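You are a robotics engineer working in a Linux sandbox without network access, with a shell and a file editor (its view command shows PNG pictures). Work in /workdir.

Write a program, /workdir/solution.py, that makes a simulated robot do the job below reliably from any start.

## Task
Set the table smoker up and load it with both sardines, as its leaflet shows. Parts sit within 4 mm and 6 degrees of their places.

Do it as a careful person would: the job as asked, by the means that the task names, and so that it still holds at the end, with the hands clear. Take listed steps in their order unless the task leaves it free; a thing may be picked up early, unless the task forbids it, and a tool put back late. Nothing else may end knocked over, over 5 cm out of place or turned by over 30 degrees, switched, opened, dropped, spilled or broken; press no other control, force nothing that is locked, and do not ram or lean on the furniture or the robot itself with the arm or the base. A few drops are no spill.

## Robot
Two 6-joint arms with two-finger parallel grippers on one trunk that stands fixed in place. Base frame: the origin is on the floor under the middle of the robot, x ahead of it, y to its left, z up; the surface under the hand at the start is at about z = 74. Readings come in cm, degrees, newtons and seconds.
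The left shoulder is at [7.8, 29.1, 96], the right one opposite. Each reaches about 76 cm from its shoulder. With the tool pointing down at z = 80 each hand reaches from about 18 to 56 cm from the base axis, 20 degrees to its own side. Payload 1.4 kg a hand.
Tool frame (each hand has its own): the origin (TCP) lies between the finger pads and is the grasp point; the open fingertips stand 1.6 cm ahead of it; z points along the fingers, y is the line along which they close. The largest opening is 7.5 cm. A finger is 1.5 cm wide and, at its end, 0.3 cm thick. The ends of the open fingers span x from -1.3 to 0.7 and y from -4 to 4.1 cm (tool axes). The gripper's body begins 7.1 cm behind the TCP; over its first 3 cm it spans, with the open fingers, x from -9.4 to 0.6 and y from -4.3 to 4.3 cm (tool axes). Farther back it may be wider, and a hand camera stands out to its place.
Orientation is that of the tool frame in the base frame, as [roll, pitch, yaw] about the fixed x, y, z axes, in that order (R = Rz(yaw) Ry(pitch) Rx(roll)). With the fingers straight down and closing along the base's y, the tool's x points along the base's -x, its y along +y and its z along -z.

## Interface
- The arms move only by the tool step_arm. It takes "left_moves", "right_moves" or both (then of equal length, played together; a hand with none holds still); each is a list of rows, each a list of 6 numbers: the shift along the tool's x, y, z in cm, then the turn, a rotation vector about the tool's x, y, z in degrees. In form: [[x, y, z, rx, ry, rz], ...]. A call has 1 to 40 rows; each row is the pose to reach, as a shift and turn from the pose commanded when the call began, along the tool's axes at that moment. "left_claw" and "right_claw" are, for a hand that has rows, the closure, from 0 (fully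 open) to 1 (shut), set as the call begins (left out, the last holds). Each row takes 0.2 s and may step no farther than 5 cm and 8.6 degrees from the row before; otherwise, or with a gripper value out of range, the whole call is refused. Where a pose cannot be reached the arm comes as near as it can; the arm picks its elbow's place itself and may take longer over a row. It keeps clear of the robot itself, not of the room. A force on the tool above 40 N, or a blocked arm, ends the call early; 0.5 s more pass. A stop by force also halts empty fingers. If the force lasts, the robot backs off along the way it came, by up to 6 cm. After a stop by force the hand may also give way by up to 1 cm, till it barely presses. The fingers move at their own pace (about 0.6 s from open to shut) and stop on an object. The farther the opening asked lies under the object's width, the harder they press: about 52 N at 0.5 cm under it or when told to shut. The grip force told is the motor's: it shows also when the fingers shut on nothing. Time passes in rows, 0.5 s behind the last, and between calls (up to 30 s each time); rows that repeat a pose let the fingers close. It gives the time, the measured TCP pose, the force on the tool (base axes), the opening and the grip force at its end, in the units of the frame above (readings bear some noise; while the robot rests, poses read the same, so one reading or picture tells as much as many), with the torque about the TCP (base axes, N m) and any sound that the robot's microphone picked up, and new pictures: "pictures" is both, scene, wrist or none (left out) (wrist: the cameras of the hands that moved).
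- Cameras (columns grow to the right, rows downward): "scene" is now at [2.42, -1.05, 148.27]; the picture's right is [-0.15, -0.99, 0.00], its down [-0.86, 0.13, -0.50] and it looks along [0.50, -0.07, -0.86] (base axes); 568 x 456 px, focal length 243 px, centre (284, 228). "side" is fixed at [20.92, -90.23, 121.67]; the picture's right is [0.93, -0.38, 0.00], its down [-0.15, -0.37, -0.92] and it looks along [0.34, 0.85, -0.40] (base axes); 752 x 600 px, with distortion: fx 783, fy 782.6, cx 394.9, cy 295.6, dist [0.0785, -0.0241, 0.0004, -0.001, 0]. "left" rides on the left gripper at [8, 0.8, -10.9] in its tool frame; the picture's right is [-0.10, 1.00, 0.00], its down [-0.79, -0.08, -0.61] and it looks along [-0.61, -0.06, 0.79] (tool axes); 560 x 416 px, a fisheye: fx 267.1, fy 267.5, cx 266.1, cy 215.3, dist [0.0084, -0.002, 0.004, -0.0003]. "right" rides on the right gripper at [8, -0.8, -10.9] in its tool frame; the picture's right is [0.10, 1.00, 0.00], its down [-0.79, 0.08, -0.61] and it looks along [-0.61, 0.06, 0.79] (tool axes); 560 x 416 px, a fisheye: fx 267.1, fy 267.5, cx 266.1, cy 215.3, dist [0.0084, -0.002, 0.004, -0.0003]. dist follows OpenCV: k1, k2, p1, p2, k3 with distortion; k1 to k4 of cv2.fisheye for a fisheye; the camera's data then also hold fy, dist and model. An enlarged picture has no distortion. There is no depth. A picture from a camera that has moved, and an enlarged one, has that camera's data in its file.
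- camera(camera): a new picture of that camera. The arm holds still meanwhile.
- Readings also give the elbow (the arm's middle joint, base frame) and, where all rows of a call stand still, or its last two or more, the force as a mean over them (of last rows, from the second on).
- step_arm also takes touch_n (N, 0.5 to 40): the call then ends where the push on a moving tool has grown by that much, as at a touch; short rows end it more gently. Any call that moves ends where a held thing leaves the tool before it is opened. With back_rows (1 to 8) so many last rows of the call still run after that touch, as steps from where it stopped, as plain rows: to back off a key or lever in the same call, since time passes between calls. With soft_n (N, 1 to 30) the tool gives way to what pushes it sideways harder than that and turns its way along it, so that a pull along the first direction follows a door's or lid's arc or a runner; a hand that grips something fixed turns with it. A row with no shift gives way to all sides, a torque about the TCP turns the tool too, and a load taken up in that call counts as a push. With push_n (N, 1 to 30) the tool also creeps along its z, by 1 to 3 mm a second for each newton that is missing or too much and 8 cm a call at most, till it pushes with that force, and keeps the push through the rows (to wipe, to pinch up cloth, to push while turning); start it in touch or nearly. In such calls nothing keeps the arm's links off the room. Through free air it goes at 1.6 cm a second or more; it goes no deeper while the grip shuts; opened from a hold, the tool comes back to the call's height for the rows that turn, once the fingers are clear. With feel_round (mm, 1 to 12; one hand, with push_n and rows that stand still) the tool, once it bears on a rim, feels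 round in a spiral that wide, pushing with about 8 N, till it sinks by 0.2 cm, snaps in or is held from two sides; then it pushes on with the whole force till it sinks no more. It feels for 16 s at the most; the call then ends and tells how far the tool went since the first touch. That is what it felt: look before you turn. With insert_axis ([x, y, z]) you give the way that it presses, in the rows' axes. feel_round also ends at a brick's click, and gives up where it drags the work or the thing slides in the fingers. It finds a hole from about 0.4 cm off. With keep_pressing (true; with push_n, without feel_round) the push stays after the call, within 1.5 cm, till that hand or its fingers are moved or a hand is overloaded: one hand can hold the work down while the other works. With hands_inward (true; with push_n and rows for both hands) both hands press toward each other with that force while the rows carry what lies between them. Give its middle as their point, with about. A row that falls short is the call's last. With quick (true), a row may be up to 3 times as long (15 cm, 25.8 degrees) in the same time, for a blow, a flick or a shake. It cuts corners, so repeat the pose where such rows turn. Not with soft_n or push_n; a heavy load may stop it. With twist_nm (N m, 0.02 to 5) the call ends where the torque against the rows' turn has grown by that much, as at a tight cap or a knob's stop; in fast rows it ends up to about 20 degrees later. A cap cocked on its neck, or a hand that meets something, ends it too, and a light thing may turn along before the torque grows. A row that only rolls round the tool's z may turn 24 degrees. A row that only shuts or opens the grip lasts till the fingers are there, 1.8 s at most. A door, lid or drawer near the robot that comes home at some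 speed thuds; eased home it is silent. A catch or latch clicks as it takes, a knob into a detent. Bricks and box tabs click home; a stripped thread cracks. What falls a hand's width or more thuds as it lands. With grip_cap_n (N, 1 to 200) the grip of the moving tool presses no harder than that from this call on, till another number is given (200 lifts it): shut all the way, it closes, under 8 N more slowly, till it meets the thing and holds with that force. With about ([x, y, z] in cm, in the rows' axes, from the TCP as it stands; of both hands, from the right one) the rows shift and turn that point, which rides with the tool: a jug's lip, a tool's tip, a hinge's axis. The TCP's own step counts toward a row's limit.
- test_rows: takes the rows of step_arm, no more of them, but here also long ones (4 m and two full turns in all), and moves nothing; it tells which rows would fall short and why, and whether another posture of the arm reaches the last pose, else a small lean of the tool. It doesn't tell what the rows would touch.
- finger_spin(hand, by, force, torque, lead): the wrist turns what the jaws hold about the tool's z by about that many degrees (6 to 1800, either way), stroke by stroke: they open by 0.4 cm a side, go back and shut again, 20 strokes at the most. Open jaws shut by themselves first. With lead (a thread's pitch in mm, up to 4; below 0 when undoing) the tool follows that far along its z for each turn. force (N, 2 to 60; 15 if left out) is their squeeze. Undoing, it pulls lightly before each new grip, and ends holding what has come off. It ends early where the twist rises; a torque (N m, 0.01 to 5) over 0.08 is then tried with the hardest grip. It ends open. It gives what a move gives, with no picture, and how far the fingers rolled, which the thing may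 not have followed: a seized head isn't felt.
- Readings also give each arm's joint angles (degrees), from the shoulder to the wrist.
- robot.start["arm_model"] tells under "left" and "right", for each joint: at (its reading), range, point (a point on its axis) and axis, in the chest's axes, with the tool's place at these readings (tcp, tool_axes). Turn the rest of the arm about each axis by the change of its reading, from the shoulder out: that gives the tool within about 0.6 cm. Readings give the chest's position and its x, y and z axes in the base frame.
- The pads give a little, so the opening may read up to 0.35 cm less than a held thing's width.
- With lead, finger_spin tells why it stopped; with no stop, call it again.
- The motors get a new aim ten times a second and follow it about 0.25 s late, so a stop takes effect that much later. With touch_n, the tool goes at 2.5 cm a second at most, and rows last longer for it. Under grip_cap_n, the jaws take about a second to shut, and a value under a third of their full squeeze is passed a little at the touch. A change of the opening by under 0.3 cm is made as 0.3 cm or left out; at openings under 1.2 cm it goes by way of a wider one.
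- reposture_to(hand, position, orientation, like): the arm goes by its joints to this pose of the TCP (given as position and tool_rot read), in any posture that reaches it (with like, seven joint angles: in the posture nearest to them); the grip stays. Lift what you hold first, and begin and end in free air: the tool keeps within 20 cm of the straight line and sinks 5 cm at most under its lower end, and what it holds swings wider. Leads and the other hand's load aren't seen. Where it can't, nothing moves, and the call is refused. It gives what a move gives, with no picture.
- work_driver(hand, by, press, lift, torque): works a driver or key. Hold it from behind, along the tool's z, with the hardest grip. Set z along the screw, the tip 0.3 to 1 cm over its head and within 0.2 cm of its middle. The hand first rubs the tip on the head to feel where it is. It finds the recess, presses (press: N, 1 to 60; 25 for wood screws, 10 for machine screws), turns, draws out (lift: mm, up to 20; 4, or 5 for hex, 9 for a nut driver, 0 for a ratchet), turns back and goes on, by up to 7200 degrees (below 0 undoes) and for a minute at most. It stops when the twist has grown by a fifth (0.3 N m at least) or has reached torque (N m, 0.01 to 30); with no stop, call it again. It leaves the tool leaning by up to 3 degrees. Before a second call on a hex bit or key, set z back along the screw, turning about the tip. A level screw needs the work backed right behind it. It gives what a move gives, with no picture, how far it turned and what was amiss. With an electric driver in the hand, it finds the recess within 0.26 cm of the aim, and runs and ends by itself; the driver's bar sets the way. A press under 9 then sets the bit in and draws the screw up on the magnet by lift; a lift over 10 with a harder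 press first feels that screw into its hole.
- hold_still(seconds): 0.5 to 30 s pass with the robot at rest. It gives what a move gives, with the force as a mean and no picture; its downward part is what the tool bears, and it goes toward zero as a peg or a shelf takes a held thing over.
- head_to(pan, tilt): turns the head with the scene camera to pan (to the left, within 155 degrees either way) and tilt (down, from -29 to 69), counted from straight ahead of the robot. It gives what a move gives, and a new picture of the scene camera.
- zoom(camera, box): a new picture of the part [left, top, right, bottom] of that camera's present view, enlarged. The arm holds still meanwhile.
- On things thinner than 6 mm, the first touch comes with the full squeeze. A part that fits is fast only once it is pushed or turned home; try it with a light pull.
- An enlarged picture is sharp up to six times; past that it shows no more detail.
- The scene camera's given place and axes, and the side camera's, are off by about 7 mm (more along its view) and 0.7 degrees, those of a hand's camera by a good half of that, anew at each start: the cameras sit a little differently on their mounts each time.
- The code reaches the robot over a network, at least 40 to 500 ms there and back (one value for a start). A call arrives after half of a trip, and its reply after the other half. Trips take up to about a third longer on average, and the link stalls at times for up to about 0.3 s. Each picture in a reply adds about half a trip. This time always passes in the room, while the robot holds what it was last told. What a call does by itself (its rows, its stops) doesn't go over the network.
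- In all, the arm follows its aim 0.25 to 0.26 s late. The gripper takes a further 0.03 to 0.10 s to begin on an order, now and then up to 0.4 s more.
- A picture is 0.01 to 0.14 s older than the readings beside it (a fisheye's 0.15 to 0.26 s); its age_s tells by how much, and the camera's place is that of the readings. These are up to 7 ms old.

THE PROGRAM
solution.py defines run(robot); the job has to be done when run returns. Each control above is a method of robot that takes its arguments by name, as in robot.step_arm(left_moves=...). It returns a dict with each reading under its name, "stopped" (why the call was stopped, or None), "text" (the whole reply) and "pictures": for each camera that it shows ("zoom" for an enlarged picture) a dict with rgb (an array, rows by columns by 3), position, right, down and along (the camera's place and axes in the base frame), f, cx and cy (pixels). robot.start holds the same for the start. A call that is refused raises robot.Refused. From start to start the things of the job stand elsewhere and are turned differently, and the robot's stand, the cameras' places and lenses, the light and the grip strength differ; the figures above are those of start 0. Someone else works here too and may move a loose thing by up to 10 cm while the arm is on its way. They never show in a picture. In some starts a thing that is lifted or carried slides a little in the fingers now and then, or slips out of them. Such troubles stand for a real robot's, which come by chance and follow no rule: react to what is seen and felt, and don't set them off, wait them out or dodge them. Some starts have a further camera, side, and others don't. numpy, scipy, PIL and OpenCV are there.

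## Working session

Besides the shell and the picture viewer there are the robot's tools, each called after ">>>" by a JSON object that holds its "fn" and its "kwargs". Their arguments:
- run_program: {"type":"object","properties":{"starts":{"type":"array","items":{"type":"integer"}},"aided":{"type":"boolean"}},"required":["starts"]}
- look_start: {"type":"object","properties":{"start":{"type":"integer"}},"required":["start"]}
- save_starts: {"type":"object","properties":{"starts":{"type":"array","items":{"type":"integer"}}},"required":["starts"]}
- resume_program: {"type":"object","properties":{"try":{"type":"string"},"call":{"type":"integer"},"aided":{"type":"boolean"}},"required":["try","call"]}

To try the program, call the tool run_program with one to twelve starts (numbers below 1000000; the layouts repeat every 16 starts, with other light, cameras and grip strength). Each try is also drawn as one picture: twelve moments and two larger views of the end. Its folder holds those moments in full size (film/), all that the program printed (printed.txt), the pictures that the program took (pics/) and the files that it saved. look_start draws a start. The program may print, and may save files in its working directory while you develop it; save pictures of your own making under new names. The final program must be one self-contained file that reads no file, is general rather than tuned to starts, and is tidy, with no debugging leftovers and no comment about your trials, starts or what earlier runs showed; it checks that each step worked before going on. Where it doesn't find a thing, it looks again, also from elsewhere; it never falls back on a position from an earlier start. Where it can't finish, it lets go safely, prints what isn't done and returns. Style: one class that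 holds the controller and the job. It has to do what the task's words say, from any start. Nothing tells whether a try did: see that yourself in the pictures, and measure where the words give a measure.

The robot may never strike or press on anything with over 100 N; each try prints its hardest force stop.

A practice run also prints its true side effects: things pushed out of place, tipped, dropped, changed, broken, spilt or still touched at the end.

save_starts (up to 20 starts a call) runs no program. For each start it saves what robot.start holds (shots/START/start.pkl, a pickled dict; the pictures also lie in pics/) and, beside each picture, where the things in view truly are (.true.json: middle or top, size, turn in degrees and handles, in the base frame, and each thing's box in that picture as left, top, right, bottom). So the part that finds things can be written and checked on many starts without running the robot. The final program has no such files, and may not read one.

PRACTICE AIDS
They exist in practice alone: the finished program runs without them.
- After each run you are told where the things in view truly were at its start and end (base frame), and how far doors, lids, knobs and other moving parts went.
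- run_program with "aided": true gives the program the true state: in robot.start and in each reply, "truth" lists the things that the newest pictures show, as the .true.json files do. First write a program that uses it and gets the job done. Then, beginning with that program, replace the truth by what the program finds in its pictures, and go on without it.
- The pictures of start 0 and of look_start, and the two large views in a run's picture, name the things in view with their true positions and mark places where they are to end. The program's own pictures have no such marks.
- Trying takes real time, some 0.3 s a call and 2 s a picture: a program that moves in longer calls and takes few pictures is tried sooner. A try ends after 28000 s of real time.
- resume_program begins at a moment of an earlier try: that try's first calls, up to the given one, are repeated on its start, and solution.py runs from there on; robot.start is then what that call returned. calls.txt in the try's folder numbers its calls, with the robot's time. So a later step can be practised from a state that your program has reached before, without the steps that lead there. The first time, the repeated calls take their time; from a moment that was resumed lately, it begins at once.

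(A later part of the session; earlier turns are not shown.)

```bash
cd /workdir; ls; ls dev; cat dev/mk.sh; cat dev/wrapper.py; wc -l src/*.py; ls runs | tail -20
```

```text
dev
mont.py
pics
runs
shots
solution.py
src
src_bak3
src_bak4
src_bak5
src_bak6
src_bak7
start0
truth.py
v
__pycache__
_e.py
an1.py
an2.py
an3.py
an4.py
an5.py
an6.py
an7.py
arm.py
bias.py
calib0.py
cams0.pkl
det1.py
dims.py
ed.py
edges.py
fing.py
fing2.py
fish.py
fish2.py
fish3.py
fish4.py
fish5.py
fish6.py
fish7.py
fish8.py
fish9.py
fishcases.pkl
fishlib.py
fishobs.pkl
fishobs.py
fishset.py
fishtrue.pkl
fishtrue2.pkl
fit.py
gate.py
geo.py
jumps.py
lay.py
limit
loc0.pkl
loc0.py
main.py
mk.sh
ov.py
plot.py
probe.py
reach.py
rect.py
rel.py
replay.py
rfish.py
rk.py
rk2.py
rl.py
rp.py
servo.py
shp.py
st1.py
st2.py
st3.py
stall.py
stand.py
stand2.py
stops.py
t_askew.py
t_top.py
t_top2.py
top.py
top2.py
tr.sh
tracer.py
wrapper.py
#!/bin/sh
cd /workdir/src; cat p?_*.py > /workdir/dev/main.py
import sys; sys.path.insert(0,'/workdir/dev')
from tracer import run
  152 src/p1_geometry.py
  186 src/p2_shapes.py
  205 src/p3_vision.py
  324 src/p4_plan.py
  823 src/p5_job.py
 1690 total
019_start32
019_start33
019_start34
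019_start35
020_start36
020_start37
020_start38
020_start39
020_start40
020_start41
020_start42
020_start59
021_start38
021_start57
021_start58
021_start59
021_start75
021_start91
022_start58
023_start58
```

```bash
cd /workdir; cat src/p5_job.py
```

```text
# ---------------------------------------------------------------- the job

PARTS = ('stand', 'pan', 'lid', 'plate', 'burner', 'tray', 'sardine 1', 'sardine 2', 'rack', 'cup')
LEAST_SHARE = {'stand': .55, 'pan': .55, 'lid': .8, 'plate': .8, 'burner': .72, 'tray': .75, 'sardine': .68, 'rack': .6, 'cup': .65}
SQUEEZE, SMALL = {'sardine': 4, 'cup': 14}, ('sardine', 'cup')
HOVER, TRAY_FLOOR = 1, .4
HALVES = [(19, 74, -8, 46), (19, 74, -48, 8)]
LOOKOUTS = [(hand, tool((x, side * y, 97), 180, lean), (x - 14, x + 20, side * y - 24, side * y + 24))
            for hand, side in zip(HANDS, (1, -1)) for x, y, lean in ((38, 20, 0), (50, 18, 20))]
PARKED = {'left': tool((28, 38, 97)), 'right': tool((28, -38, 97))}
WEIGHT = {'stand': 11, 'burner': 1.2, 'pan': 4.5, 'cup': .3, 'plate': 2.3, 'rack': 1, 'sardine': .3, 'lid': 4}
GIVE = np.degrees(.01) / np.array([80, 80, 80, 10, 10, 10])  # degrees that a joint yields to one N cm
SAG, FRICTION = np.array([0, -.2, -.1, 0, 0, 0]), np.array([.38, 1.45, .95, .85, .8, .58])
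STICTION = np.array([.08, .2, .28, .2, .1, .1])
JOINT_RANGE = np.array([[-140, -20, 19, -87.5, -87.5, -117.5], [140, 110, 170, 87.5, 87.5, 117.5]])
FINGERTIPS = np.array([(.1, 0, 1.2), (-2, 0, 1.2), (.1, 1.5, 1.2), (.1, -1.5, 1.2), (.1, 0, -.5)])
TURN_WEIGHT = 7  # the miss in cm that counts as much as a radian
RESTING_LEAD, LONGEST_LEAD = 7, 7.6  # an aim much farther ahead of the tool makes the arm count as blocked
SEARCH = ((0, 0), (0, 0), (.2, 0), (-.2, 0), (0, .2), (0, -.2), (0, 0))
ROUNDS, MOST_TROUBLES, MOST_REPEATS = 50, 20, 5
Hold = namedtuple('Hold', 'name hand grasp origin lag')


class SmokerJob:
    """Keeps a Kalman filter over the poses of cameras, hands and parts, steers the soft arms by it, and does the job.
    A RuntimeError ends an attempt at a step; the step is then planned anew from what the cameras show."""

    def __init__(self, robot):
        self.robot = robot
        self.parent, self.local, self.given = {}, {}, {}
        frames = ('scene', 'left', 'right', 'left camera', 'right camera') + PARTS
        self.slot = {name: slice(6 * index, 6 * index + 6) for index, name in enumerate(frames)}
        self.covariance = np.zeros((6 * len(frames),) * 2)
        self.opening, self.command, self.lag, self.lag_covariance = {}, {}, {}, {}
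        self.unsure, self.lost = set(), set(PARTS)
        self.done, self.flips, self.shunned, self.placings = [], [0, 180], [], dict.fromkeys(STEPS, 0)
        self.hold = self.scene = self.ground = None
        self.note(robot.start)
        self.put('scene', None, EYE, spread((.7, .7, 1.2), .8))
        for hand in HANDS:
            self.put(hand, None, EYE, spread(.6, 3))
            self.put(hand + ' camera', hand, EYE, spread(.35, .4))
            self.given[hand + ' camera'] = inv(self.given[hand]) @ camera_pose(robot.start['pictures'][hand])
            self.command[hand] = self.given[hand]
            self.lag[hand] = np.c_[SAG, FRICTION]
            self.lag_covariance[hand] = np.array([np.diag([.6, .2 * friction]) ** 2 for friction in FRICTION])

    # ------------------------------------------------------------ where things are

    def put(self, name, parent, T, covariance):
        """Starts a frame afresh at T in its parent (None: the room)."""
        self.parent[name], self.local[name] = parent, T
        self.covariance[self.slot[name]] = self.covariance[:, self.slot[name]] = 0
        self.doubt(name, covariance)

    def doubt(self, name, covariance):
        self.covariance[self.slot[name], self.slot[name]] += covariance

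    def base(self, name):
        return self.world(self.parent[name]) @ self.given.get(name, EYE)

    def world(self, name):
        return EYE if name is None else self.base(name) @ self.local[name]

    def layout(self):
        return {name: self.world(name) for name in PARTS if name in self.local}

    def chain(self, name):
        """A frame and all that it rides on."""
        return [] if name is None else [name] + self.chain(self.parent.get(name))

    def holder(self, name):
        return next((link for link in self.chain(name) if link in HANDS), None)

    def group(self, name):
        """The parts that ride on a frame, with the frame itself if it is a part."""
        return [part for part in self.layout() if name in self.chain(part)]

    def relative(self, viewer, name):
        """A frame's pose as seen from another, and how nudges of all frames act on it."""
        T, effect = self.world(name), np.zeros((6, len(self.covariance)))
        for sign, frame in ((1, name), (-1, viewer)):
            for link in self.chain(frame):
                effect[:, self.slot[link]] += sign * lever(T[:3, 3] - self.world(link)[:3, 3]) @ both(self.base(link))
        return inv(self.world(viewer)) @ T, both(self.world(viewer)).T @ effect

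    def uncertainty(self, viewer, name):
        effect = self.relative(viewer, name)[1]
        return effect @ self.covariance @ effect.T

    def learn(self, viewer, name, information, pull):
        """Takes in evidence on the nudge of a frame's pose as seen from another."""
        effect = self.relative(viewer, name)[1]
        gain = self.covariance @ effect.T @ np.linalg.inv(np.eye(6) + information @ effect @ self.covariance @ effect.T)
        for frame in self.local:
            self.local[frame] = nudge(self.local[frame], gain[self.slot[frame]] @ pull)
        self.covariance -= gain @ information @ effect @ self.covariance
        self.covariance = (self.covariance + self.covariance.T) / 2

    def lay_flat(self, name, level):
        """Takes in that a part lies flat at this level in its parent."""
        T = self.local[name]
        information = np.diag([0, 0, 1 / .02, 1 / .002, 1 / .002, 0]) ** 2
        self.learn(self.parent[name], name, information, information @ between(T, flat(*T[:2, 3], level, heading(T))))

    def leeway(self, name):
        """How a part may have moved unnoticed, as a covariance in its parent."""
        if name in HANDS:
            return spread(.3, .6)
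        if self.parent[name] in HANDS:
            arm = lever(self.local[name][:3, 3])
            roll, swivel = 2 if kind(name) == 'sardine' else .3, .3 if self.opening[self.parent[name]] < 1 else 1.5
            return arm @ spread((.3, .02, .3), (roll, 3, swivel)) @ arm.T
        if name in self.unsure or (kind(name) == 'sardine' and self.parent[name] and name not in self.done):
            return spread(.3, (3, 3, 2))
        play = .2 if self.parent[name] else 1
        return spread((.4 * play, .4 * play, 0), (0, 0, 3 * play * (kind(name) not in ROUND)))

    # ------------------------------------------------------------ looking

    def note(self, reply):
        for hand in HANDS:
            if hand + '_position' in reply:
                T = pose(reply[hand + '_position'], Rotation.from_euler('xyz', reply[hand + '_tool_rot'], degrees=True).as_matrix())
                if hand in self.local:
                    step = between(self.given[hand], T)
                    way, angle = np.linalg.norm(step[:3]), np.degrees(np.linalg.norm(step[3:]))
                    moved = min(1., 5 * way)
                    self.doubt(hand, spread(.05 * moved + .012 * way + .004 * angle, .15 * moved + .025 * way + .015 * angle))
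                    for name in self.layout():
                        if self.parent[name] == hand:
                            self.doubt(name, .002 * moved * self.leeway(name))
                self.given[hand], self.opening[hand] = T, reply[hand + '_opening']
        return reply

    def observe(self, camera, picture, focus):
        """Fits all that a picture shows. Gives for each part in view how well it fits, 1 being enough. Those in focus
        are also searched for where they may have been moved to, and are noted as lost or as found."""
        eye, hand, edges = inv(self.world(camera)), camera.split()[0], with_edges(picture)
        shown = [name for name, T in self.layout().items() if in_view(picture, apply(eye @ T, SKELETON[kind(name)])).mean() > .15]
        shown.sort(key=lambda name: np.linalg.norm((eye @ self.world(name))[:3, 3]) + 50 * (name in focus) + 50 * (name in self.unsure))
        held = [name for name in shown if self.holder(name)]
        standing, shares = [name for name in shown if name not in held], {}
        if hand in HANDS:
            for name in held:
                shares[name] = self.fit(camera, edges, [name], [name] * (name in focus))
            if held:
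                cover = [apply(self.relative(camera, name)[0], SKELETON[kind(name)]) for name in held]
                edges = with_edges(picture, np.vstack(cover))
            else:
                self.sight_fingers(hand, edges)
            steady = [name for name in standing if name not in self.unsure]
            if len(steady) > 1:
                self.fit(camera, edges, steady, [hand])
        for name in standing:
            suspects = [name, hand] if name in self.done and hand in HANDS else [name]
            shares[name] = self.fit(camera, edges, [name], suspects * (name in focus))
        if hand not in HANDS:
            for name in held:
                shares[name] = self.fit(camera, edges, [name], [self.holder(name), name] * (name in focus))
        shares = {name: share / LEAST_SHARE[kind(name)] for name, share in shares.items() if share is not None}
        self.lost |= {name for name in focus if shares.get(name, 1) < .65}
        self.lost -= {name for name in focus if shares.get(name, 0) > 1}
        return shares

    def fit(self, camera, picture, members, suspects):
        """Fits parts to a picture as one body and takes in the result. If they fit much better with the suspect
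        frames shifted, those are taken to have moved. Gives the share of edges found, or None if too few show."""
        name, eye = members[0], inv(self.world(camera))
        blockers = [(gripper_shape(self.opening[hand]), eye @ self.world(hand), .15 if camera.startswith(hand) else .5) for hand in HANDS]
        blockers += [(SHAPES[kind(other)], eye @ T, .08) for other, T in self.layout().items() if other not in members]
        shapes = [(SHAPES[kind(member)], self.relative(name, member)[0]) for member in members]
        T, effect = self.relative(camera, name)
        if kind(name) == 'sardine' and len(members) == 1:
            picture = with_edges(picture, picture['cover'], np.linalg.norm(T[:3, 3]))
        expected, least = effect @ self.covariance @ effect.T + spread(.05, .3), min(LEAST_SHARE[kind(member)] for member in members)
        found, moved = match(picture, shapes, T, expected, blockers), 0
        if found.count < 30:
            return None
        if suspects and found.count > 60:
            leeway = sum(effect[:, self.slot[frame]] @ self.leeway(frame) @ effect[:, self.slot[frame]].T for frame in suspects)
            for scale, margin in ((1, .08), (12, .15)):
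                if found.share < least or (scale == 1 and len(members) == 1):
                    looser = match(picture, shapes, T, expected + scale * leeway, blockers)
                    if looser.score * min(1, looser.count / found.count) > found.score + margin and looser.share > .9 * least:
                        found, moved = looser, scale
        if found.share > .75 * least:
            for frame in suspects:
                self.doubt(frame, moved * self.leeway(frame))
            floor = spread(.12, .5) if len(members) > 1 else spread((.03, .03, .3), .25) if camera == 'scene' else spread(.02, .12)
            self.learn(camera, name, *tempered(found, floor))
        return found.share if found.count > 60 else None

    def sight_fingers(self, hand, picture):
        camera = hand + ' camera'
        found = match(picture, [(fingers_shape(self.opening[hand]), EYE)], self.relative(camera, hand)[0], self.uncertainty(camera, hand))
        if found.share > .5:
            self.learn(camera, hand, *tempered(found, spread(.05, .5)))

    def look(self, hand, *focus):
        return self.observe(hand + ' camera', self.robot.camera(camera=hand)['pictures'][hand], focus)

    def enlarge(self, points):
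        """A picture of these points of the room from the scene camera."""
        pixels = project(self.scene, apply(inv(self.world('scene')), points))
        size = np.array(self.scene['rgb'].shape[1::-1])
        low, high = np.clip(pixels.min(0), 0, size - 30), np.clip(pixels.max(0) + 1, 30, size)
        return self.robot.zoom(camera='scene', box=[int(edge) for edge in np.r_[low, high]])['pictures']['zoom']

    def close_up(self, parts):
        points = np.vstack([apply(T, SKELETON[kind(name)]) for name, T in parts])
        return self.enlarge(np.vstack([points + shift for shift in mirrored([(3, 3, 0)])]))

    def inspect(self, *focus):
        """Looks at these parts closely with the scene camera."""
        return self.observe('scene', self.close_up([(name, self.world(name)) for name in focus]), focus)

    def overview(self, region):
        return self.enlarge([(x, y, TABLE) for x in region[:2] for y in region[2:]])

    def viewpoints(self):
        """A camera and its pictures of regions of the table: first from the head, then from the free hands."""
        yield 'scene', [(self.overview(region), region) for region in HALVES]
        for hand, place, region in LOOKOUTS:
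            if not self.group(hand):
                self.park(HANDS[hand == 'left'])
                self.travel(hand, place)
                picture = self.robot.camera(camera=hand)['pictures'][hand]
                self.observe(hand + ' camera', picture, [])
                yield hand + ' camera', [(picture, region)]

    def find(self):
        """Searches for the lost parts, each with what it bears."""
        for camera, pictures in self.viewpoints():
            eye = self.world(camera)
            views = [(with_edges(picture), *from_above(picture, eye, region), region) for picture, region in pictures]
            for search_for in (self.find_flat, self.find_askew, self.find_toppled):
                for name in PARTS:
                    if name in self.lost and not self.holder(name):
                        search_for(name, camera, eye, views)
            if all(map(self.holder, self.lost)):
                return
        if self.lost != {'tray'} or self.ground is None:
            raise RuntimeError('not found: ' + ', '.join(sorted(self.lost)))

    def members(self, name):
        return [(SHAPES[kind(part)], self.relative(name, part)[0]) for part in self.group(name)] or [(SHAPES[kind(name)], EYE)]

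    def offers(self, name, eye, views, level, loose, things=(), stance=EYE):
        """Likely poses of a part as seen from eye, the best first, each with the picture that shows it."""
        what, members = kind(name), [(shape, stance @ T) for shape, T in self.members(name)]
        blockers = [(SHAPES[other], inv(eye) @ T, .08) for other, T in things]
        step, yaws = .4 if what in HEADINGS else .8, range(0, HEADINGS.get(what, 180) if stance is EYE else 360, 5)
< truncated lines 256-528 >
...ld.grasp.width
        return max(width - .7, .1) < self.opening[self.hold.hand] < width + .4

    def lift(self, name, hand, grasp, height=3.5):
        """Picks a part and takes it up; between the pads it is squared up."""
        self.pick(name, hand, grasp)
        step, square = between(EYE, inv(grasp.pose) @ self.relative(name, hand)[0]), grasp.width < 1
        T = inv(grasp.pose @ nudge(EYE, step * [1, 0, 1, kind(name) == 'sardine', 1, not square]))
        arm, roll = lever(T[:3, 3]), 2 if kind(name) in ('pan', 'sardine') else .7
        self.put(name, hand, T, arm @ spread((.15, .05, .15), (roll, 2, .6 if square else 2)) @ arm.T)
        self.unsure.discard(name)
        self.change_load(hand, name)
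        self.move(hand, flat(z=height) @ self.world(hand), pace=height / 4)
        self.watch_load()

    def change_load(self, hand, name):
        """Notes that an arm bends differently as it takes up a part or is rid of it."""
        self.lag_covariance[hand][1:5, 0, 0] += .1
        self.doubt(hand, min(WEIGHT[kind(name)] / 4, 1) * self.leeway(hand))

    def watch_load(self, support=None):
        """Looks at the load and at what it is to stand on. A small load, which is easily hidden, is told by its width."""
        name, hand = self.hold[:2]
        self.look(hand, name, *self.chain(support))
        if not self.is_gripping() or (name in self.lost and kind(name) not in SMALL):
            raise RuntimeError(f'the {name} is not in the hand as it was')
        if support:
            self.inspect(name, *self.chain(support))
        self.lost.discard(name)
        if support in self.lost:
            raise RuntimeError(f'the {support} is not where it was')

    def seat(self, place, from_afar):
        """Takes the load to its place in its support, lining it up above each narrow passage on the way.
        Where it catches, it is drawn up and tried again a little to one side."""
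        name, hand = self.hold[:2]
        what = kind(name)
        (support, _, gates, clearance, _, bias), foot, shift = SEATS[what], FOOT[what], (0, 0)
        bottom, deep_enough = (0, .7 * gates[-1]) if gates[-1] else (.12, 1.2)

        def above(height):
            return flat(-bias, 0, height) @ self.world(support) @ place @ flat(*shift)

        def watch():
            self.watch_load(support)

        def heights():
            return -self.miss(name, foot, above(0))[:, 2]

        def passes(gate, level):
            hover = gate + (1 if gate else .6)
            if heights().min() < hover - 1:
                self.move(hand, flat(z=hover - heights().min()) @ self.world(hand), pace=.6)
                watch()
            self.steer(name, foot, lambda: above(hover), watch, .55 * clearance)
            self.lower(name, foot, above, max(gate - 1, level), .65 * clearance)
            watch()
            if heights().max() > max(gate - .45, deep_enough):
                return False
            return gate - 1 < level or self.lower(name, foot, above, level, .65 * clearance) < level + 1

        if from_afar:
            self.travel(hand, above(gates[0] + 3) @ inv(self.local[name]))
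            watch()
            self.move(hand, above(gates[0] + 1.6) @ inv(self.local[name]), pace=1)
        watch()
        for attempt, shift in enumerate(SEARCH):
            ahead = [gate for gate in gates if gate < heights().max() + .45] or gates[-1:]
            shift = np.multiply(shift, heights().max() > deep_enough)
            if all(passes(gate, level) for gate, level in zip(ahead, [*np.add(ahead[1:], .8), bottom])):
                if self.is_near(name, foot.mean(0)[None], above(0), .18 + .03 * attempt):
                    break
        if heights().max() > 2:
            raise RuntimeError(f'the {name} does not go into its seat')
        self.placings[name] += 1
        self.let_go(support)

    def put_down(self, goal):
        """Stands the load on the table."""
        name, hand = self.hold[:2]
        self.travel(hand, flat(z=4) @ goal @ inv(self.local[name]))
        for height in (2, 1):
            self.look(hand, name)
            self.inspect(name)
            self.move(hand, flat(z=height) @ goal @ inv(self.local[name]), pace=1)
        self.lower(name, FOOT[kind(name)], lambda height: flat(z=height) @ goal, -.1, .4)
        self.let_go()

    def release(self):
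        """Lowers the load, if there still is one, till it stands on something, and lets go."""
        hand, start = self.hold.hand, self.world(self.hold.hand)
        try:
            if self.group(hand) and not self.is_gripping():
                self.drop()
            elif self.group(hand) and self.hold.name != 'stand':
                self.lower(hand, FINGERTIPS, lambda height: flat(z=height - 8) @ start, 0, 1)
        finally:
            self.let_go()

    def drop(self):
        """Takes the load to have slipped out and fallen."""
        name = self.hold.name
        T = fallen(kind(name), self.world(name), others(self.layout(), *self.group(name)))
        self.put(name, None, T, spread((1, 1, .4), 4))
        self.unsure.add(name)
        self.lost.add(name)

    def let_go(self, support=None):
        """Takes all push out of the hand, opens it, draws it up clear of the part and looks how that lies.
        The lag that was learnt while dragging the stand is forgotten."""
        (name, hand, grasp, _, lag), self.hold = self.hold, None
        if self.parent[name] == hand:
            T, upright = self.relative(support, name)[0], kind(name) in ROUND
            doubt = self.uncertainty(support, name) + spread(.12, 3 if upright else 1.2)
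            self.put(name, support, flat(*T[:3, 3], heading(T)) if upright else T, doubt)
        self.unsure.add(name)
        try:
            self.relax(hand, lag if name == 'stand' else self.lag[hand])
        finally:
            self.grip(hand, min(max(grasp.opening, self.opening[hand] + .6), 7.5))
        self.change_load(hand, name)
        self.move(hand, flat(z=2.5) @ self.world(hand), flat(z=5.5) @ self.world(hand), pace=1.2)
        self.look(hand, name)

    def can_carry_off(self):
        """Whether the load is held and nothing is in its way upward."""
        name, hand = self.hold[:2]
        swept = apply(self.world(name), SKELETON[kind(name)]) + np.arange(1, 9, .25)[:, None, None] * [0, 0, 1]
        free = room(swept, others(self.layout(), *self.group(name))).min() > .15
        return free and name != 'stand' and self.parent[name] == hand and self.is_gripping()

    # ------------------------------------------------------------ the steps

    def arrange(self):
        """One move toward a stand that the arms reach well: a slide, held by its ring just off the table, or else a
        neighbour put aside. Tells whether there was one to make."""
        layout = self.layout()
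        cost, route = best_slide(layout, self.done, self.ground, self.flips)
        neighbour = cost > CRAMPED and clearing(layout, self.done, self.ground, self.flips, cost)
        if neighbour:
            self.shift(*neighbour)
            return True
        hand, grasp, route = stroke(layout, self.done, route, self.shunned)
        if route:
            self.lift('stand', hand, grasp, HOVER)
            for goal in route:
                self.move(hand, flat(z=HOVER) @ goal @ grasp.pose, pace=.8)
                self.watch_load()
            self.lower(hand, FINGERTIPS, lambda height: flat(z=height) @ route[-1] @ grasp.pose, -.2, 1)
            self.let_go()
        return bool(route)

    def shift(self, name, plan):
        if plan.cost == np.inf:
            raise RuntimeError(f'no hand can move the {name}')
        self.lift(name, plan.hand, plan.grasp)
        self.put_down(plan.goal)

    def step(self, name):
        """Takes a part to its seat, or makes a move that has to come before that."""
        layout, what = self.layout(), kind(name)
        support, loose = SEATS[what].support, self.parent[name] is None
        if what in ROUND and tilt(layout[name]) > 60:
            return self.shift(name, righting(name, layout, self.ground, self.shunned))
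        if name == 'sardine 1' and loose and 'sardine 2' not in self.done:
            self.flips = list(outlook(layout, self.done, layout['stand'][None], [0, 180])[1])
        goal = seat_pose(name, layout, self.flips[0] * (what == 'sardine'))
        plan = transfer(name, layout, goal, rise(name), self.ground, self.shunned)
        sideways, _, _, angle = self.offset(name)
        from_afar = sideways > 1.6 or angle > 15
        if from_afar and loose and (name == 'pan' or name == 'burner' and plan.cost > 2) and self.arrange():
            return
        if from_afar and plan.cost > DETOUR + 1:
            first = stopover(name, layout, goal, self.ground, self.shunned)
            if first.cost + TOLL < plan.cost:
                return self.shift(name, first)
        if not from_afar and plan.cost == np.inf:
            plan = transfer(name, {**layout, name: self.nearest_seat(name)}, goal, 0, self.ground, self.shunned)
        if plan.cost == np.inf:
            raise RuntimeError(f'no hand reaches the {name} and its seat')
        self.lift(name, plan.hand, plan.grasp, 3.5 if from_afar else .5)
        self.seat(inv(layout[support]) @ plan.goal, from_afar)

    def nearest_seat(self, name):
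        seats = [seat_pose(name, self.layout(), flip) for flip in (self.flips if kind(name) == 'sardine' else (0, 180))]
        return min(seats, key=lambda T: abs(heading(inv(T) @ self.world(name))))

    def offset(self, name):
        """How far a part is from its seat: sideways, in height, in tilt and in heading."""
        T = inv(self.nearest_seat(name)) @ self.world(name)
        return np.linalg.norm(T[:2, 3]), abs(T[2, 3]), tilt(T), abs(heading(T)) * (kind(name) not in ROUND)

    def seated(self, name):
        sideways = min(.2 + .04 * self.placings[name], .39)
        if name in self.done:
            sideways = sideways + .07 if kind(name) == 'sardine' else .45
        return (np.array(self.offset(name)) < (sideways, SEATS[kind(name)].slack, 5.5, 4.5)).all()

    def still_seated(self, name):
        """A part that seems to have left its seat is looked at anew: as lying flat, then as lying in any way."""
        for askew in (set(), {name}):
            if self.seated(name):
                return True
            self.unsure |= askew
            self.doubt(name, 25 * self.leeway(name))
            self.inspect(*self.chain(name))
        return False

    def locate(self):
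        """Checks where the parts are that nothing covers, and searches for those that are not there."""
        if self.scene is None:
            self.scene = self.note(self.robot.head_to(pan=0, tilt=56))['pictures']['scene']
            self.given['scene'] = camera_pose(self.scene)
        else:
            fits = [self.observe('scene', self.overview(region), []) for region in HALVES]
            for name in filter(self.is_exposed, self.layout()):
                if name in self.lost | self.unsure or max(shares.get(name, 0) for shares in fits) < 1:
                    fit = self.inspect(*self.chain(name)).get(name)
                    if fit is not None:
                        (self.lost.add if fit < (.7 if self.parent[name] else 1) else self.lost.discard)(name)
            self.lost = set(filter(self.is_exposed, self.lost))
        if self.lost:
            self.find()
            for hand in HANDS:
                self.park(hand)

    def is_exposed(self, name):
        covered = name in self.done and name != 'pan' and kind(name) != kind(max(self.done, key=STEPS.index))
        return not covered and not self.holder(name)

    def take_stock(self):
        """Frees the hands and takes them out of the way, looks where everything is, and judges what is done."""
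        if self.hold and not self.can_carry_off():
            self.release()
        for hand in HANDS:
            self.park(hand)
        self.locate()
        if self.hold:
            name, hand, grasp, origin, _ = self.hold
            self.put_down(resting_place(name, self.layout(), self.ground, hand, grasp._replace(pose=inv(self.local[name])), origin))
            return self.take_stock()
        if self.ground is None:
            self.ground = known_table(self.layout())
        self.done = [name for name in self.done if not self.is_exposed(name) or self.still_seated(name)]
        for name in self.to_do()[:1]:
            support, level, _, _, slack, _ = SEATS[kind(name)]
            if name in self.unsure and self.offset(name)[0] < 1.6:
                if self.parent[name] != support:
                    self.put(name, support, self.relative(support, name)[0], self.uncertainty(support, name))
                self.settle(name, level, slack)
                self.inspect(*self.chain(name))
            if self.parent[name] == support and name not in self.unsure | self.lost and self.seated(name):
                self.done.append(name)
        for name in self.unsure & {name for name in PARTS if self.parent[name] is None}:
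            self.settle(name, TABLE + TRAY_FLOOR * ('tray' in self.underneath(self.world(name))), .6)

    def settle(self, name, level, slack):
        """Takes a part that was let go as lying flat at this level, if it looks so."""
        foot = FOOT[kind(name)]
        heights = apply(self.local[name], foot)[:, 2] - foot[:, 2] - level
        if (tilt(self.local[name]) < 4.5 if kind(name) in ROUND else np.ptp(heights) < .55) and abs(heights.mean()) < slack:
            self.lay_flat(name, level)
            self.unsure.discard(name)

    def to_do(self):
        return [name for name in STEPS if name not in self.done]

    def give_up(self):
        """Puts down what is held where it came from, takes the hands away and tells what is not done."""
        actions = [lambda: self.hold and self.can_carry_off() and self.put_down(self.hold.origin), lambda: self.hold and self.release()]
        for action in actions + [lambda hand=hand: self.park(hand) for hand in HANDS]:
            try:
                action()
            except (RuntimeError, self.robot.Refused) as trouble:
                print(trouble)
        print('Not done:', ', '.join(self.to_do()) or 'the last check')

    def run(self):
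        troubles = []
        for _ in range(ROUNDS):
            try:
                self.take_stock()
                if not self.to_do():
                    return print('The smoker is set up and loaded.')
                self.step(self.to_do()[0])
            except (RuntimeError, self.robot.Refused) as trouble:
                print(trouble)
                self.shunned += [(hand, self.world(hand)) for hand in HANDS]
                troubles.append(str(trouble))
                if len(troubles) == MOST_TROUBLES or troubles.count(troubles[-1]) == MOST_REPEATS:
                    break
        self.give_up()


def run(robot):
    SmokerJob(robot).run()
```

```bash
cd /workdir; sed -n 254,530p src/p5_job.py
```

```text
        blockers = [(SHAPES[other], inv(eye) @ T, .08) for other, T in things]
        step, yaws = .4 if what in HEADINGS else .8, range(0, HEADINGS.get(what, 180) if stance is EYE else 360, 5)
        found = [(match(picture, members, inv(eye) @ T, turned(loose + spread(.3, .3), inv(eye)), blockers), picture)
                 for picture, view, above, region in views for T in candidates(view, above, region, members, level, step, yaws)]
        found.sort(key=lambda entry: -entry[0].share)
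        return [(fit.pose @ stance, picture) for fit, picture in found if fit.share > LEAST_SHARE[what] - .1]

    def underneath(self, T, *ignored):
        """The parts that are known to stand where T is."""
        return {name for name, place in self.layout().items() if not (self.holder(name) or name in self.lost or name in ignored)
                and (np.abs(apply(inv(place), T[:3, 3])[:2]) < HALF_SIZE[kind(name)] + .5).all()}

    def find_flat(self, name, camera, eye, views):
        """Searches for a part lying flat on the table, or a fish on the tray."""
        what, group = kind(name), self.group(name)
        loose = spread((.5, .5, .05), (.3, .3, 3 * (what not in ROUND)))
        for seen, picture in self.offers(name, eye, views, TABLE, loose):
            eye = self.world(camera)
            T = eye @ seen
            covered = self.underneath(T, *group)
            if covered - ({'tray'} if what == 'sardine' else set()):
                continue
            level = TABLE + TRAY_FLOOR * bool(covered)
            T = flat(*(T[:2, 3] + (eye[:2, 3] - T[:2, 3]) * (level - T[2, 3]) / (eye[2, 3] - T[2, 3])), level, heading(T))
            if len(group) > 1 and abs(heading(inv(self.world(name)) @ T)) > 90:
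                T = T @ flat(yaw=180)
            picture = self.close_up([(name, T)]) if camera == 'scene' else picture
            if what == 'sardine':
                edges, wide = with_edges(picture), turned(4 * loose, inv(eye))
                fits = [match(edges, self.members(name), inv(eye) @ T @ flat(yaw=flip), wide) for flip in (0, 180)]
                T = eye @ max(fits, key=lambda fit: fit.score).pose
            doubt = spread((.7, .7, .03), (.1, .1, 3 * (what not in ROUND)))
            if self.confirm(name, camera, picture, flat(*T[:2, 3], level, heading(T)), doubt, False):
                return

    def find_askew(self, name, camera, eye, views):
        """Searches for a part that was let go or seated, lying in any way on other things near there."""
        if name in self.unsure or self.parent.get(name):
            last, loose = self.world(name), spread((.5, .5, 1.2), (7, 7, 3 * (kind(name) not in ROUND)))
            for seen, picture in self.offers(name, eye, views, max(last[2, 3], TABLE + .7), loose, self.around(name)):
                T = self.world(camera) @ seen
                if np.linalg.norm(T[:2, 3] - last[:2, 3]) < 10:
                    if self.confirm(name, camera, self.close_up([(name, T)]) if camera == 'scene' else picture, T, loose, True):
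                        return

    def find_toppled(self, name, camera, eye, views):
        """Searches for a round part that has fallen on its side."""
        if name in ROUND:
            loose = spread((.5, .5, .25), (2, 2, 5))
            for seen, picture in self.offers(name, eye, views, TABLE, loose, self.around(name), tipped(name, 90)):
                T = self.world(camera) @ seen
                if self.confirm(name, camera, self.close_up([(name, T)]) if camera == 'scene' else picture, T, loose, True):
                    return

    def around(self, name):
        """The other things that are known to stand on the table."""
        return others(self.layout(), *self.group(name), *self.lost, *filter(self.holder, self.layout()))

    def confirm(self, name, camera, picture, T, covariance, unsure):
        """Takes a part to be at T if the picture bears that out."""
        before, was_unsure = (self.parent.get(name), self.local.get(name)), set(self.unsure)
        self.put(name, None, T, covariance)
        (self.unsure.add if unsure else self.unsure.discard)(name)
        shares = self.observe(camera, picture, [name])
        if max(shares.get(part, 0) for part in self.group(name)) > 1:
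            self.lost -= set(self.group(name))
            return True
        if before[1] is None:
            del self.local[name], self.parent[name]
        else:
            self.put(name, *before, covariance)
        self.unsure = was_unsure
        return False

    # ------------------------------------------------------------ moving

    def sag(self, hand, q):
        """How far the joints yield to the load at these angles."""
        if self.hold is None or self.parent[self.hold.name] != hand:
            return np.zeros(6)
        heights = [(forward(hand, q + step) @ self.local[self.hold.name])[2, 3] for step in np.vstack([np.zeros(6), np.eye(6)])]
        return -WEIGHT[kind(self.hold.name)] * GIVE * np.degrees(np.array(heights[1:]) - heights[0])

    def drive(self, hand, route):
        """Leads the joints along a route of readings. Each joint's aim is set beyond its goal by its sag and its
        friction, and both are learnt from where the moves end. A long lead is eased off at the end; friction then holds."""
        start, aim = joints(hand, self.given[hand])[:6], joints(hand, self.command[hand])[:6]
        lag, aims, way, last = self.lag[hand], [], np.zeros(6), start.copy()
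        for q in route:
            moving = np.abs(q - last) > .03
            way[moving], last[moving] = np.sign(q - last)[moving], q[moving]
            lead = lag[:, 0] + way * lag[:, 1] - self.sag(hand, q)
            step = between(forward(hand, q), forward(hand, q + lead))
            length = max(np.linalg.norm(step[:3]), .7 * np.degrees(np.linalg.norm(step[3:])))
            aim = np.where((way != 0) | (len(route) > 6), q + lead * min(1, LONGEST_LEAD / length), aim)
            aims.append(aim)
        self.send(hand, aims + [aim, aim - .8 * way * lag[:, 1]] * int(length > RESTING_LEAD))
        end = joints(hand, self.given[hand])[:6]
        far, short = np.abs(end - start)[1:4].sum(), aim - end + self.sag(hand, end)
        for j, covariance in enumerate(self.lag_covariance[hand]):
            covariance += np.diag([.05 + (.012 if j in (1, 2, 3) else .004) * far, .01 + .002 * far]) ** 2
            if way[j]:
                seen = np.array([1, way[j]])
                gain = covariance @ seen / (seen @ covariance @ seen + STICTION[j] ** 2)
                lag[j] += gain * (short[j] - seen @ lag[j])
                covariance -= np.outer(gain, seen @ covariance)
        lag[:, 1] = np.clip(lag[:, 1], .55 * FRICTION, 1.6 * FRICTION)

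    def send(self, hand, aims):
        """Commands these joint angles one after another, in rows short enough."""
        poses = [self.command[hand]]
        for aim in aims:
            start, step = poses[-1], between(poses[-1], forward(hand, np.clip(aim, *JOINT_RANGE)))
            count = int(max(np.linalg.norm(step[:3]) / 4.5, np.degrees(np.linalg.norm(step[3:])) / 8)) + 1
            poses += [nudge(start, step * (index + 1) / count) for index in range(count)]
        poses = poses[1:] + poses[-1:]
        for first in range(0, len(poses), 40):
            steps = [between(EYE, inv(self.command[hand]) @ T) for T in poses[first:first + 40]]
            rows = [[float(value) for value in np.r_[step[:3], np.degrees(step[3:])]] for step in steps]
            reply = self.note(self.robot.step_arm(**{hand + '_moves': rows}))
            self.command[hand] = poses[first:first + 40][-1]
            if reply['stopped']:
                self.command[hand] = self.given[hand]
                self.lag_covariance[hand][:, 0, 0] += 1
                if 'left the tool' in reply['stopped'] and self.group(hand):
                    self.drop()
                raise RuntimeError(f"the {hand} hand was stopped: {reply['stopped']}")

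    def grip(self, hand, opening, squeeze=200):
        rows = [[0.] * 6] * (10 if squeeze < 200 else 4)
        closure = float(np.clip(1 - opening / 7.5, 0, 1))
        self.note(self.robot.step_arm(**{hand + '_moves': rows, hand + '_claw': closure}, grip_cap_n=squeeze))

    def move(self, hand, *goals, pace=2.0):
        """Takes the true tool through these poses, easing in and out of each."""
        route, start = [], self.world(hand)
        for goal in goals:
            route += [within_reach(hand, T @ inv(self.local[hand])) for T in eased(start, goal, pace)]
            start = goal
        self.drive(hand, route)

    def travel(self, hand, goal):
        """Goes up, across just high enough to clear everything, and down to goal."""
        start, load = self.world(hand), self.group(hand)
        points = np.vstack([hull(self.opening[hand])] + [apply(inv(start) @ self.world(name), SKELETON[kind(name)]) for name in load])
        across = np.array(eased(flat(z=-start[2, 3]) @ start, flat(z=-goal[2, 3]) @ goal, 2))
        swept, things = apply(across, points), others(self.layout(), *load)
        strays = [apply(self.world(part), SKELETON[kind(part)])[:, 2].max() - TABLE for name in self.lost - set(load) for part in self.group(name)]
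        unknown = max(strays + [TALLEST])
        if load and not strays:
            unknown *= beyond(swept, self.ground) > 2
        berth = 2.2 + 2 * np.sqrt(self.uncertainty(None, hand)[2, 2])
        height = max(min(start[2, 3], goal[2, 3]), TABLE + berth - (swept[..., 2] - unknown).min())
        while room(swept + [0, 0, height], things).min() < berth:
            height += .5
        self.move(hand, *(flat(z=max(0, height - T[2, 3])) @ T for T in (start, goal)), goal, pace=2.0 if load else 3.0)

    def park(self, hand):
        """Takes a hand out of the way. The last bit goes by reposture_to, after which its command is known for sure."""
        if self.command[hand] is not PARKED[hand]:
            if self.scene is not None:
                self.travel(hand, PARKED[hand])
            orientation = Rotation.from_matrix(PARKED[hand][:3, :3]).as_euler('xyz', degrees=True)
            self.note(self.robot.reposture_to(hand=hand, position=PARKED[hand][:3, 3].tolist(), orientation=orientation.tolist()))
            self.command[hand], self.lag[hand][:, 0] = PARKED[hand], SAG

    def miss(self, frame, points, goal):
        """How far points of a frame are from where they would be with the frame at goal."""
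        return apply(goal, points) - apply(self.world(frame), points)

    def is_near(self, frame, points, goal, sideways, upright=np.inf):
        shifts = self.miss(frame, points, goal)
        return np.linalg.norm(shifts[:, :2], axis=1).max() < sideways and abs(shifts[:, 2].mean()) < upright and np.ptp(shifts[:, 2]) < 2.6 * upright

    def trim(self, frame, points, goal, upright_weight):
        """Shifts points of a hand or its load toward goal by a small step, turning only joints that are worth their stiction.
        Tells whether they followed."""
        hand, shifts, weights = self.holder(frame), self.miss(frame, points, goal), np.array([1, 1, upright_weight])
        riding = apply(inv(self.given[hand]) @ self.world(frame), points)
        q = joints(hand, self.given[hand])[:6]
        now, *stepped = (forward(hand, q + step) for step in np.vstack([np.zeros(6), .01 * np.eye(6)]))
        effects = [np.r_[((apply(T, riding) - apply(now, riding)) * weights).ravel(), TURN_WEIGHT * between(now, T)[3:]] for T in stepped]
        slope = np.vstack([np.transpose(effects) / .01, .04 * np.eye(6)])
        wanted = np.r_[(shifts * weights).ravel(), TURN_WEIGHT * between(self.world(frame), goal)[3:], np.zeros(6)]
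        plans = []
        for used in map(np.array, itertools.product((False, True), repeat=6)):
            if used.any():
                step = np.zeros(6)
                step[used] = np.linalg.lstsq(slope[:, used], wanted, rcond=None)[0]
                beyond = (np.abs(np.clip(q + step, *(JOINT_RANGE + [[1.5], [-1.5]])) - q - step)[used] ** 2).sum()
                plans.append((((slope @ step - wanted) ** 2).sum() + .5 * ((slope * STICTION)[:, used] ** 2).sum() + beyond, step))
        step = min(plans, key=lambda plan: plan[0])[1]
        self.drive(hand, [q + step * share for share in (.3, .7, 1)])
        return (slope @ step) @ slope @ (joints(hand, self.given[hand])[:6] - q) > .2 * ((slope @ step) ** 2).sum()

    def steer(self, frame, points, goal, watch, sideways):
        """Brings points of a hand or its load to goal() by the arm's readings, till watch() no longer shows a miss.
        Where they don't follow, it stops pushing."""
        hand, stalls = self.holder(frame), 0
        for _ in range(3):
            for _ in range(7):
                if self.is_near(frame, points, goal(), sideways, .3) or stalls == 3:
                    break
                if not stalls:
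                    lag = self.lag[hand].copy()
                stalls = 0 if self.trim(frame, points, goal(), sideways / .3) else stalls + 1
            if stalls == 3:
                self.relax(hand, lag)
            watch()
            if self.is_near(frame, points, goal(), 1.3 * sideways, .4) or stalls == 3:
                break
        if not self.is_near(frame, points, goal(), 1, 1):
            raise RuntimeError(f'the {hand} hand does not get where it should')

    def relax(self, hand, lag):
        """Takes the push out of a hand that has met something, and goes back to the lag known before that."""
        self.lag[hand], q = lag, joints(hand, self.given[hand])[:6]
        self.send(hand, [q + lag[:, 0] - self.sag(hand, q)])

    def lower(self, frame, points, above, level, sideways):
        """Lowers points of a hand or its load bit by bit to above(level), keeping them in line. Ends early on contact."""
        hand = self.holder(frame)
        aim, waited, stalls = np.inf, 0, 0
        while True:
            height = -self.miss(frame, points, above(0))[:, 2].mean()
            in_line = self.is_near(frame, points, above(0), sideways) or waited == 2
            stalls = (stalls + 1) * (height > aim + .25)
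            if not stalls:
                lag = self.lag[hand].copy()
            if height < level + .15 or stalls == 3 or (in_line and height > aim + .7):
                self.lag[hand] = lag
                return height
            if in_line or aim == np.inf:
                aim = min(aim, height)
                aim -= np.clip(aim - level, .3, .6) * in_line
            waited = (waited + 1) * (not in_line)
            self.trim(frame, points, above(aim), .6)

    # ------------------------------------------------------------ handling

    def pick(self, name, hand, grasp):
        """Shuts the hand on a part, watching all the way down that the part stays where it was."""
        what, planned = kind(name), self.world(name)

        def above(height):
            return flat(z=height) @ self.world(name) @ grasp.pose

        def watch():
            self.look(hand, name)
            if name in self.lost or np.linalg.norm(self.miss(name, SKELETON[what], planned), axis=1).max() > 3:
                raise RuntimeError(f'the {name} is not where it was')

        wide, things = min(grasp.opening + 1, 7.5), others(self.layout(), name)
        opening = wide if (room(apply(above(0), hull(wide)), things) > BERTH + .15).all() else grasp.opening
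        tight = [height for height in np.arange(0, 5, .2) if room(apply(above(height), hull(opening)), things).min() < .45]
        top = max([grasp.depth - .3] + tight)
        self.travel(hand, above(7))
        self.grip(hand, opening)
        watch()
        self.move(hand, above(top + 1.3), pace=1.2)
        watch()
        for _ in range(3):
            self.steer(hand, FINGERTIPS, lambda: above(top + .8), watch, .2)
            if self.lower(hand, FINGERTIPS, above, .05, .22) < .45:
                break
        else:
            raise RuntimeError(f'the fingers do not get round the {name}')
        watch()
        self.hold = Hold(name, hand, grasp, self.world(name), self.lag[hand].copy())
        self.grip(hand, 0, SQUEEZE.get(what, 200))
        if not self.is_gripping():
            raise RuntimeError(f'the fingers shut to {self.opening[hand]} cm on the {name}')

    def is_gripping(self):
        width = self.hold.grasp.width
        return max(width - .7, .1) < self.opening[self.hold.hand] < width + .4
```

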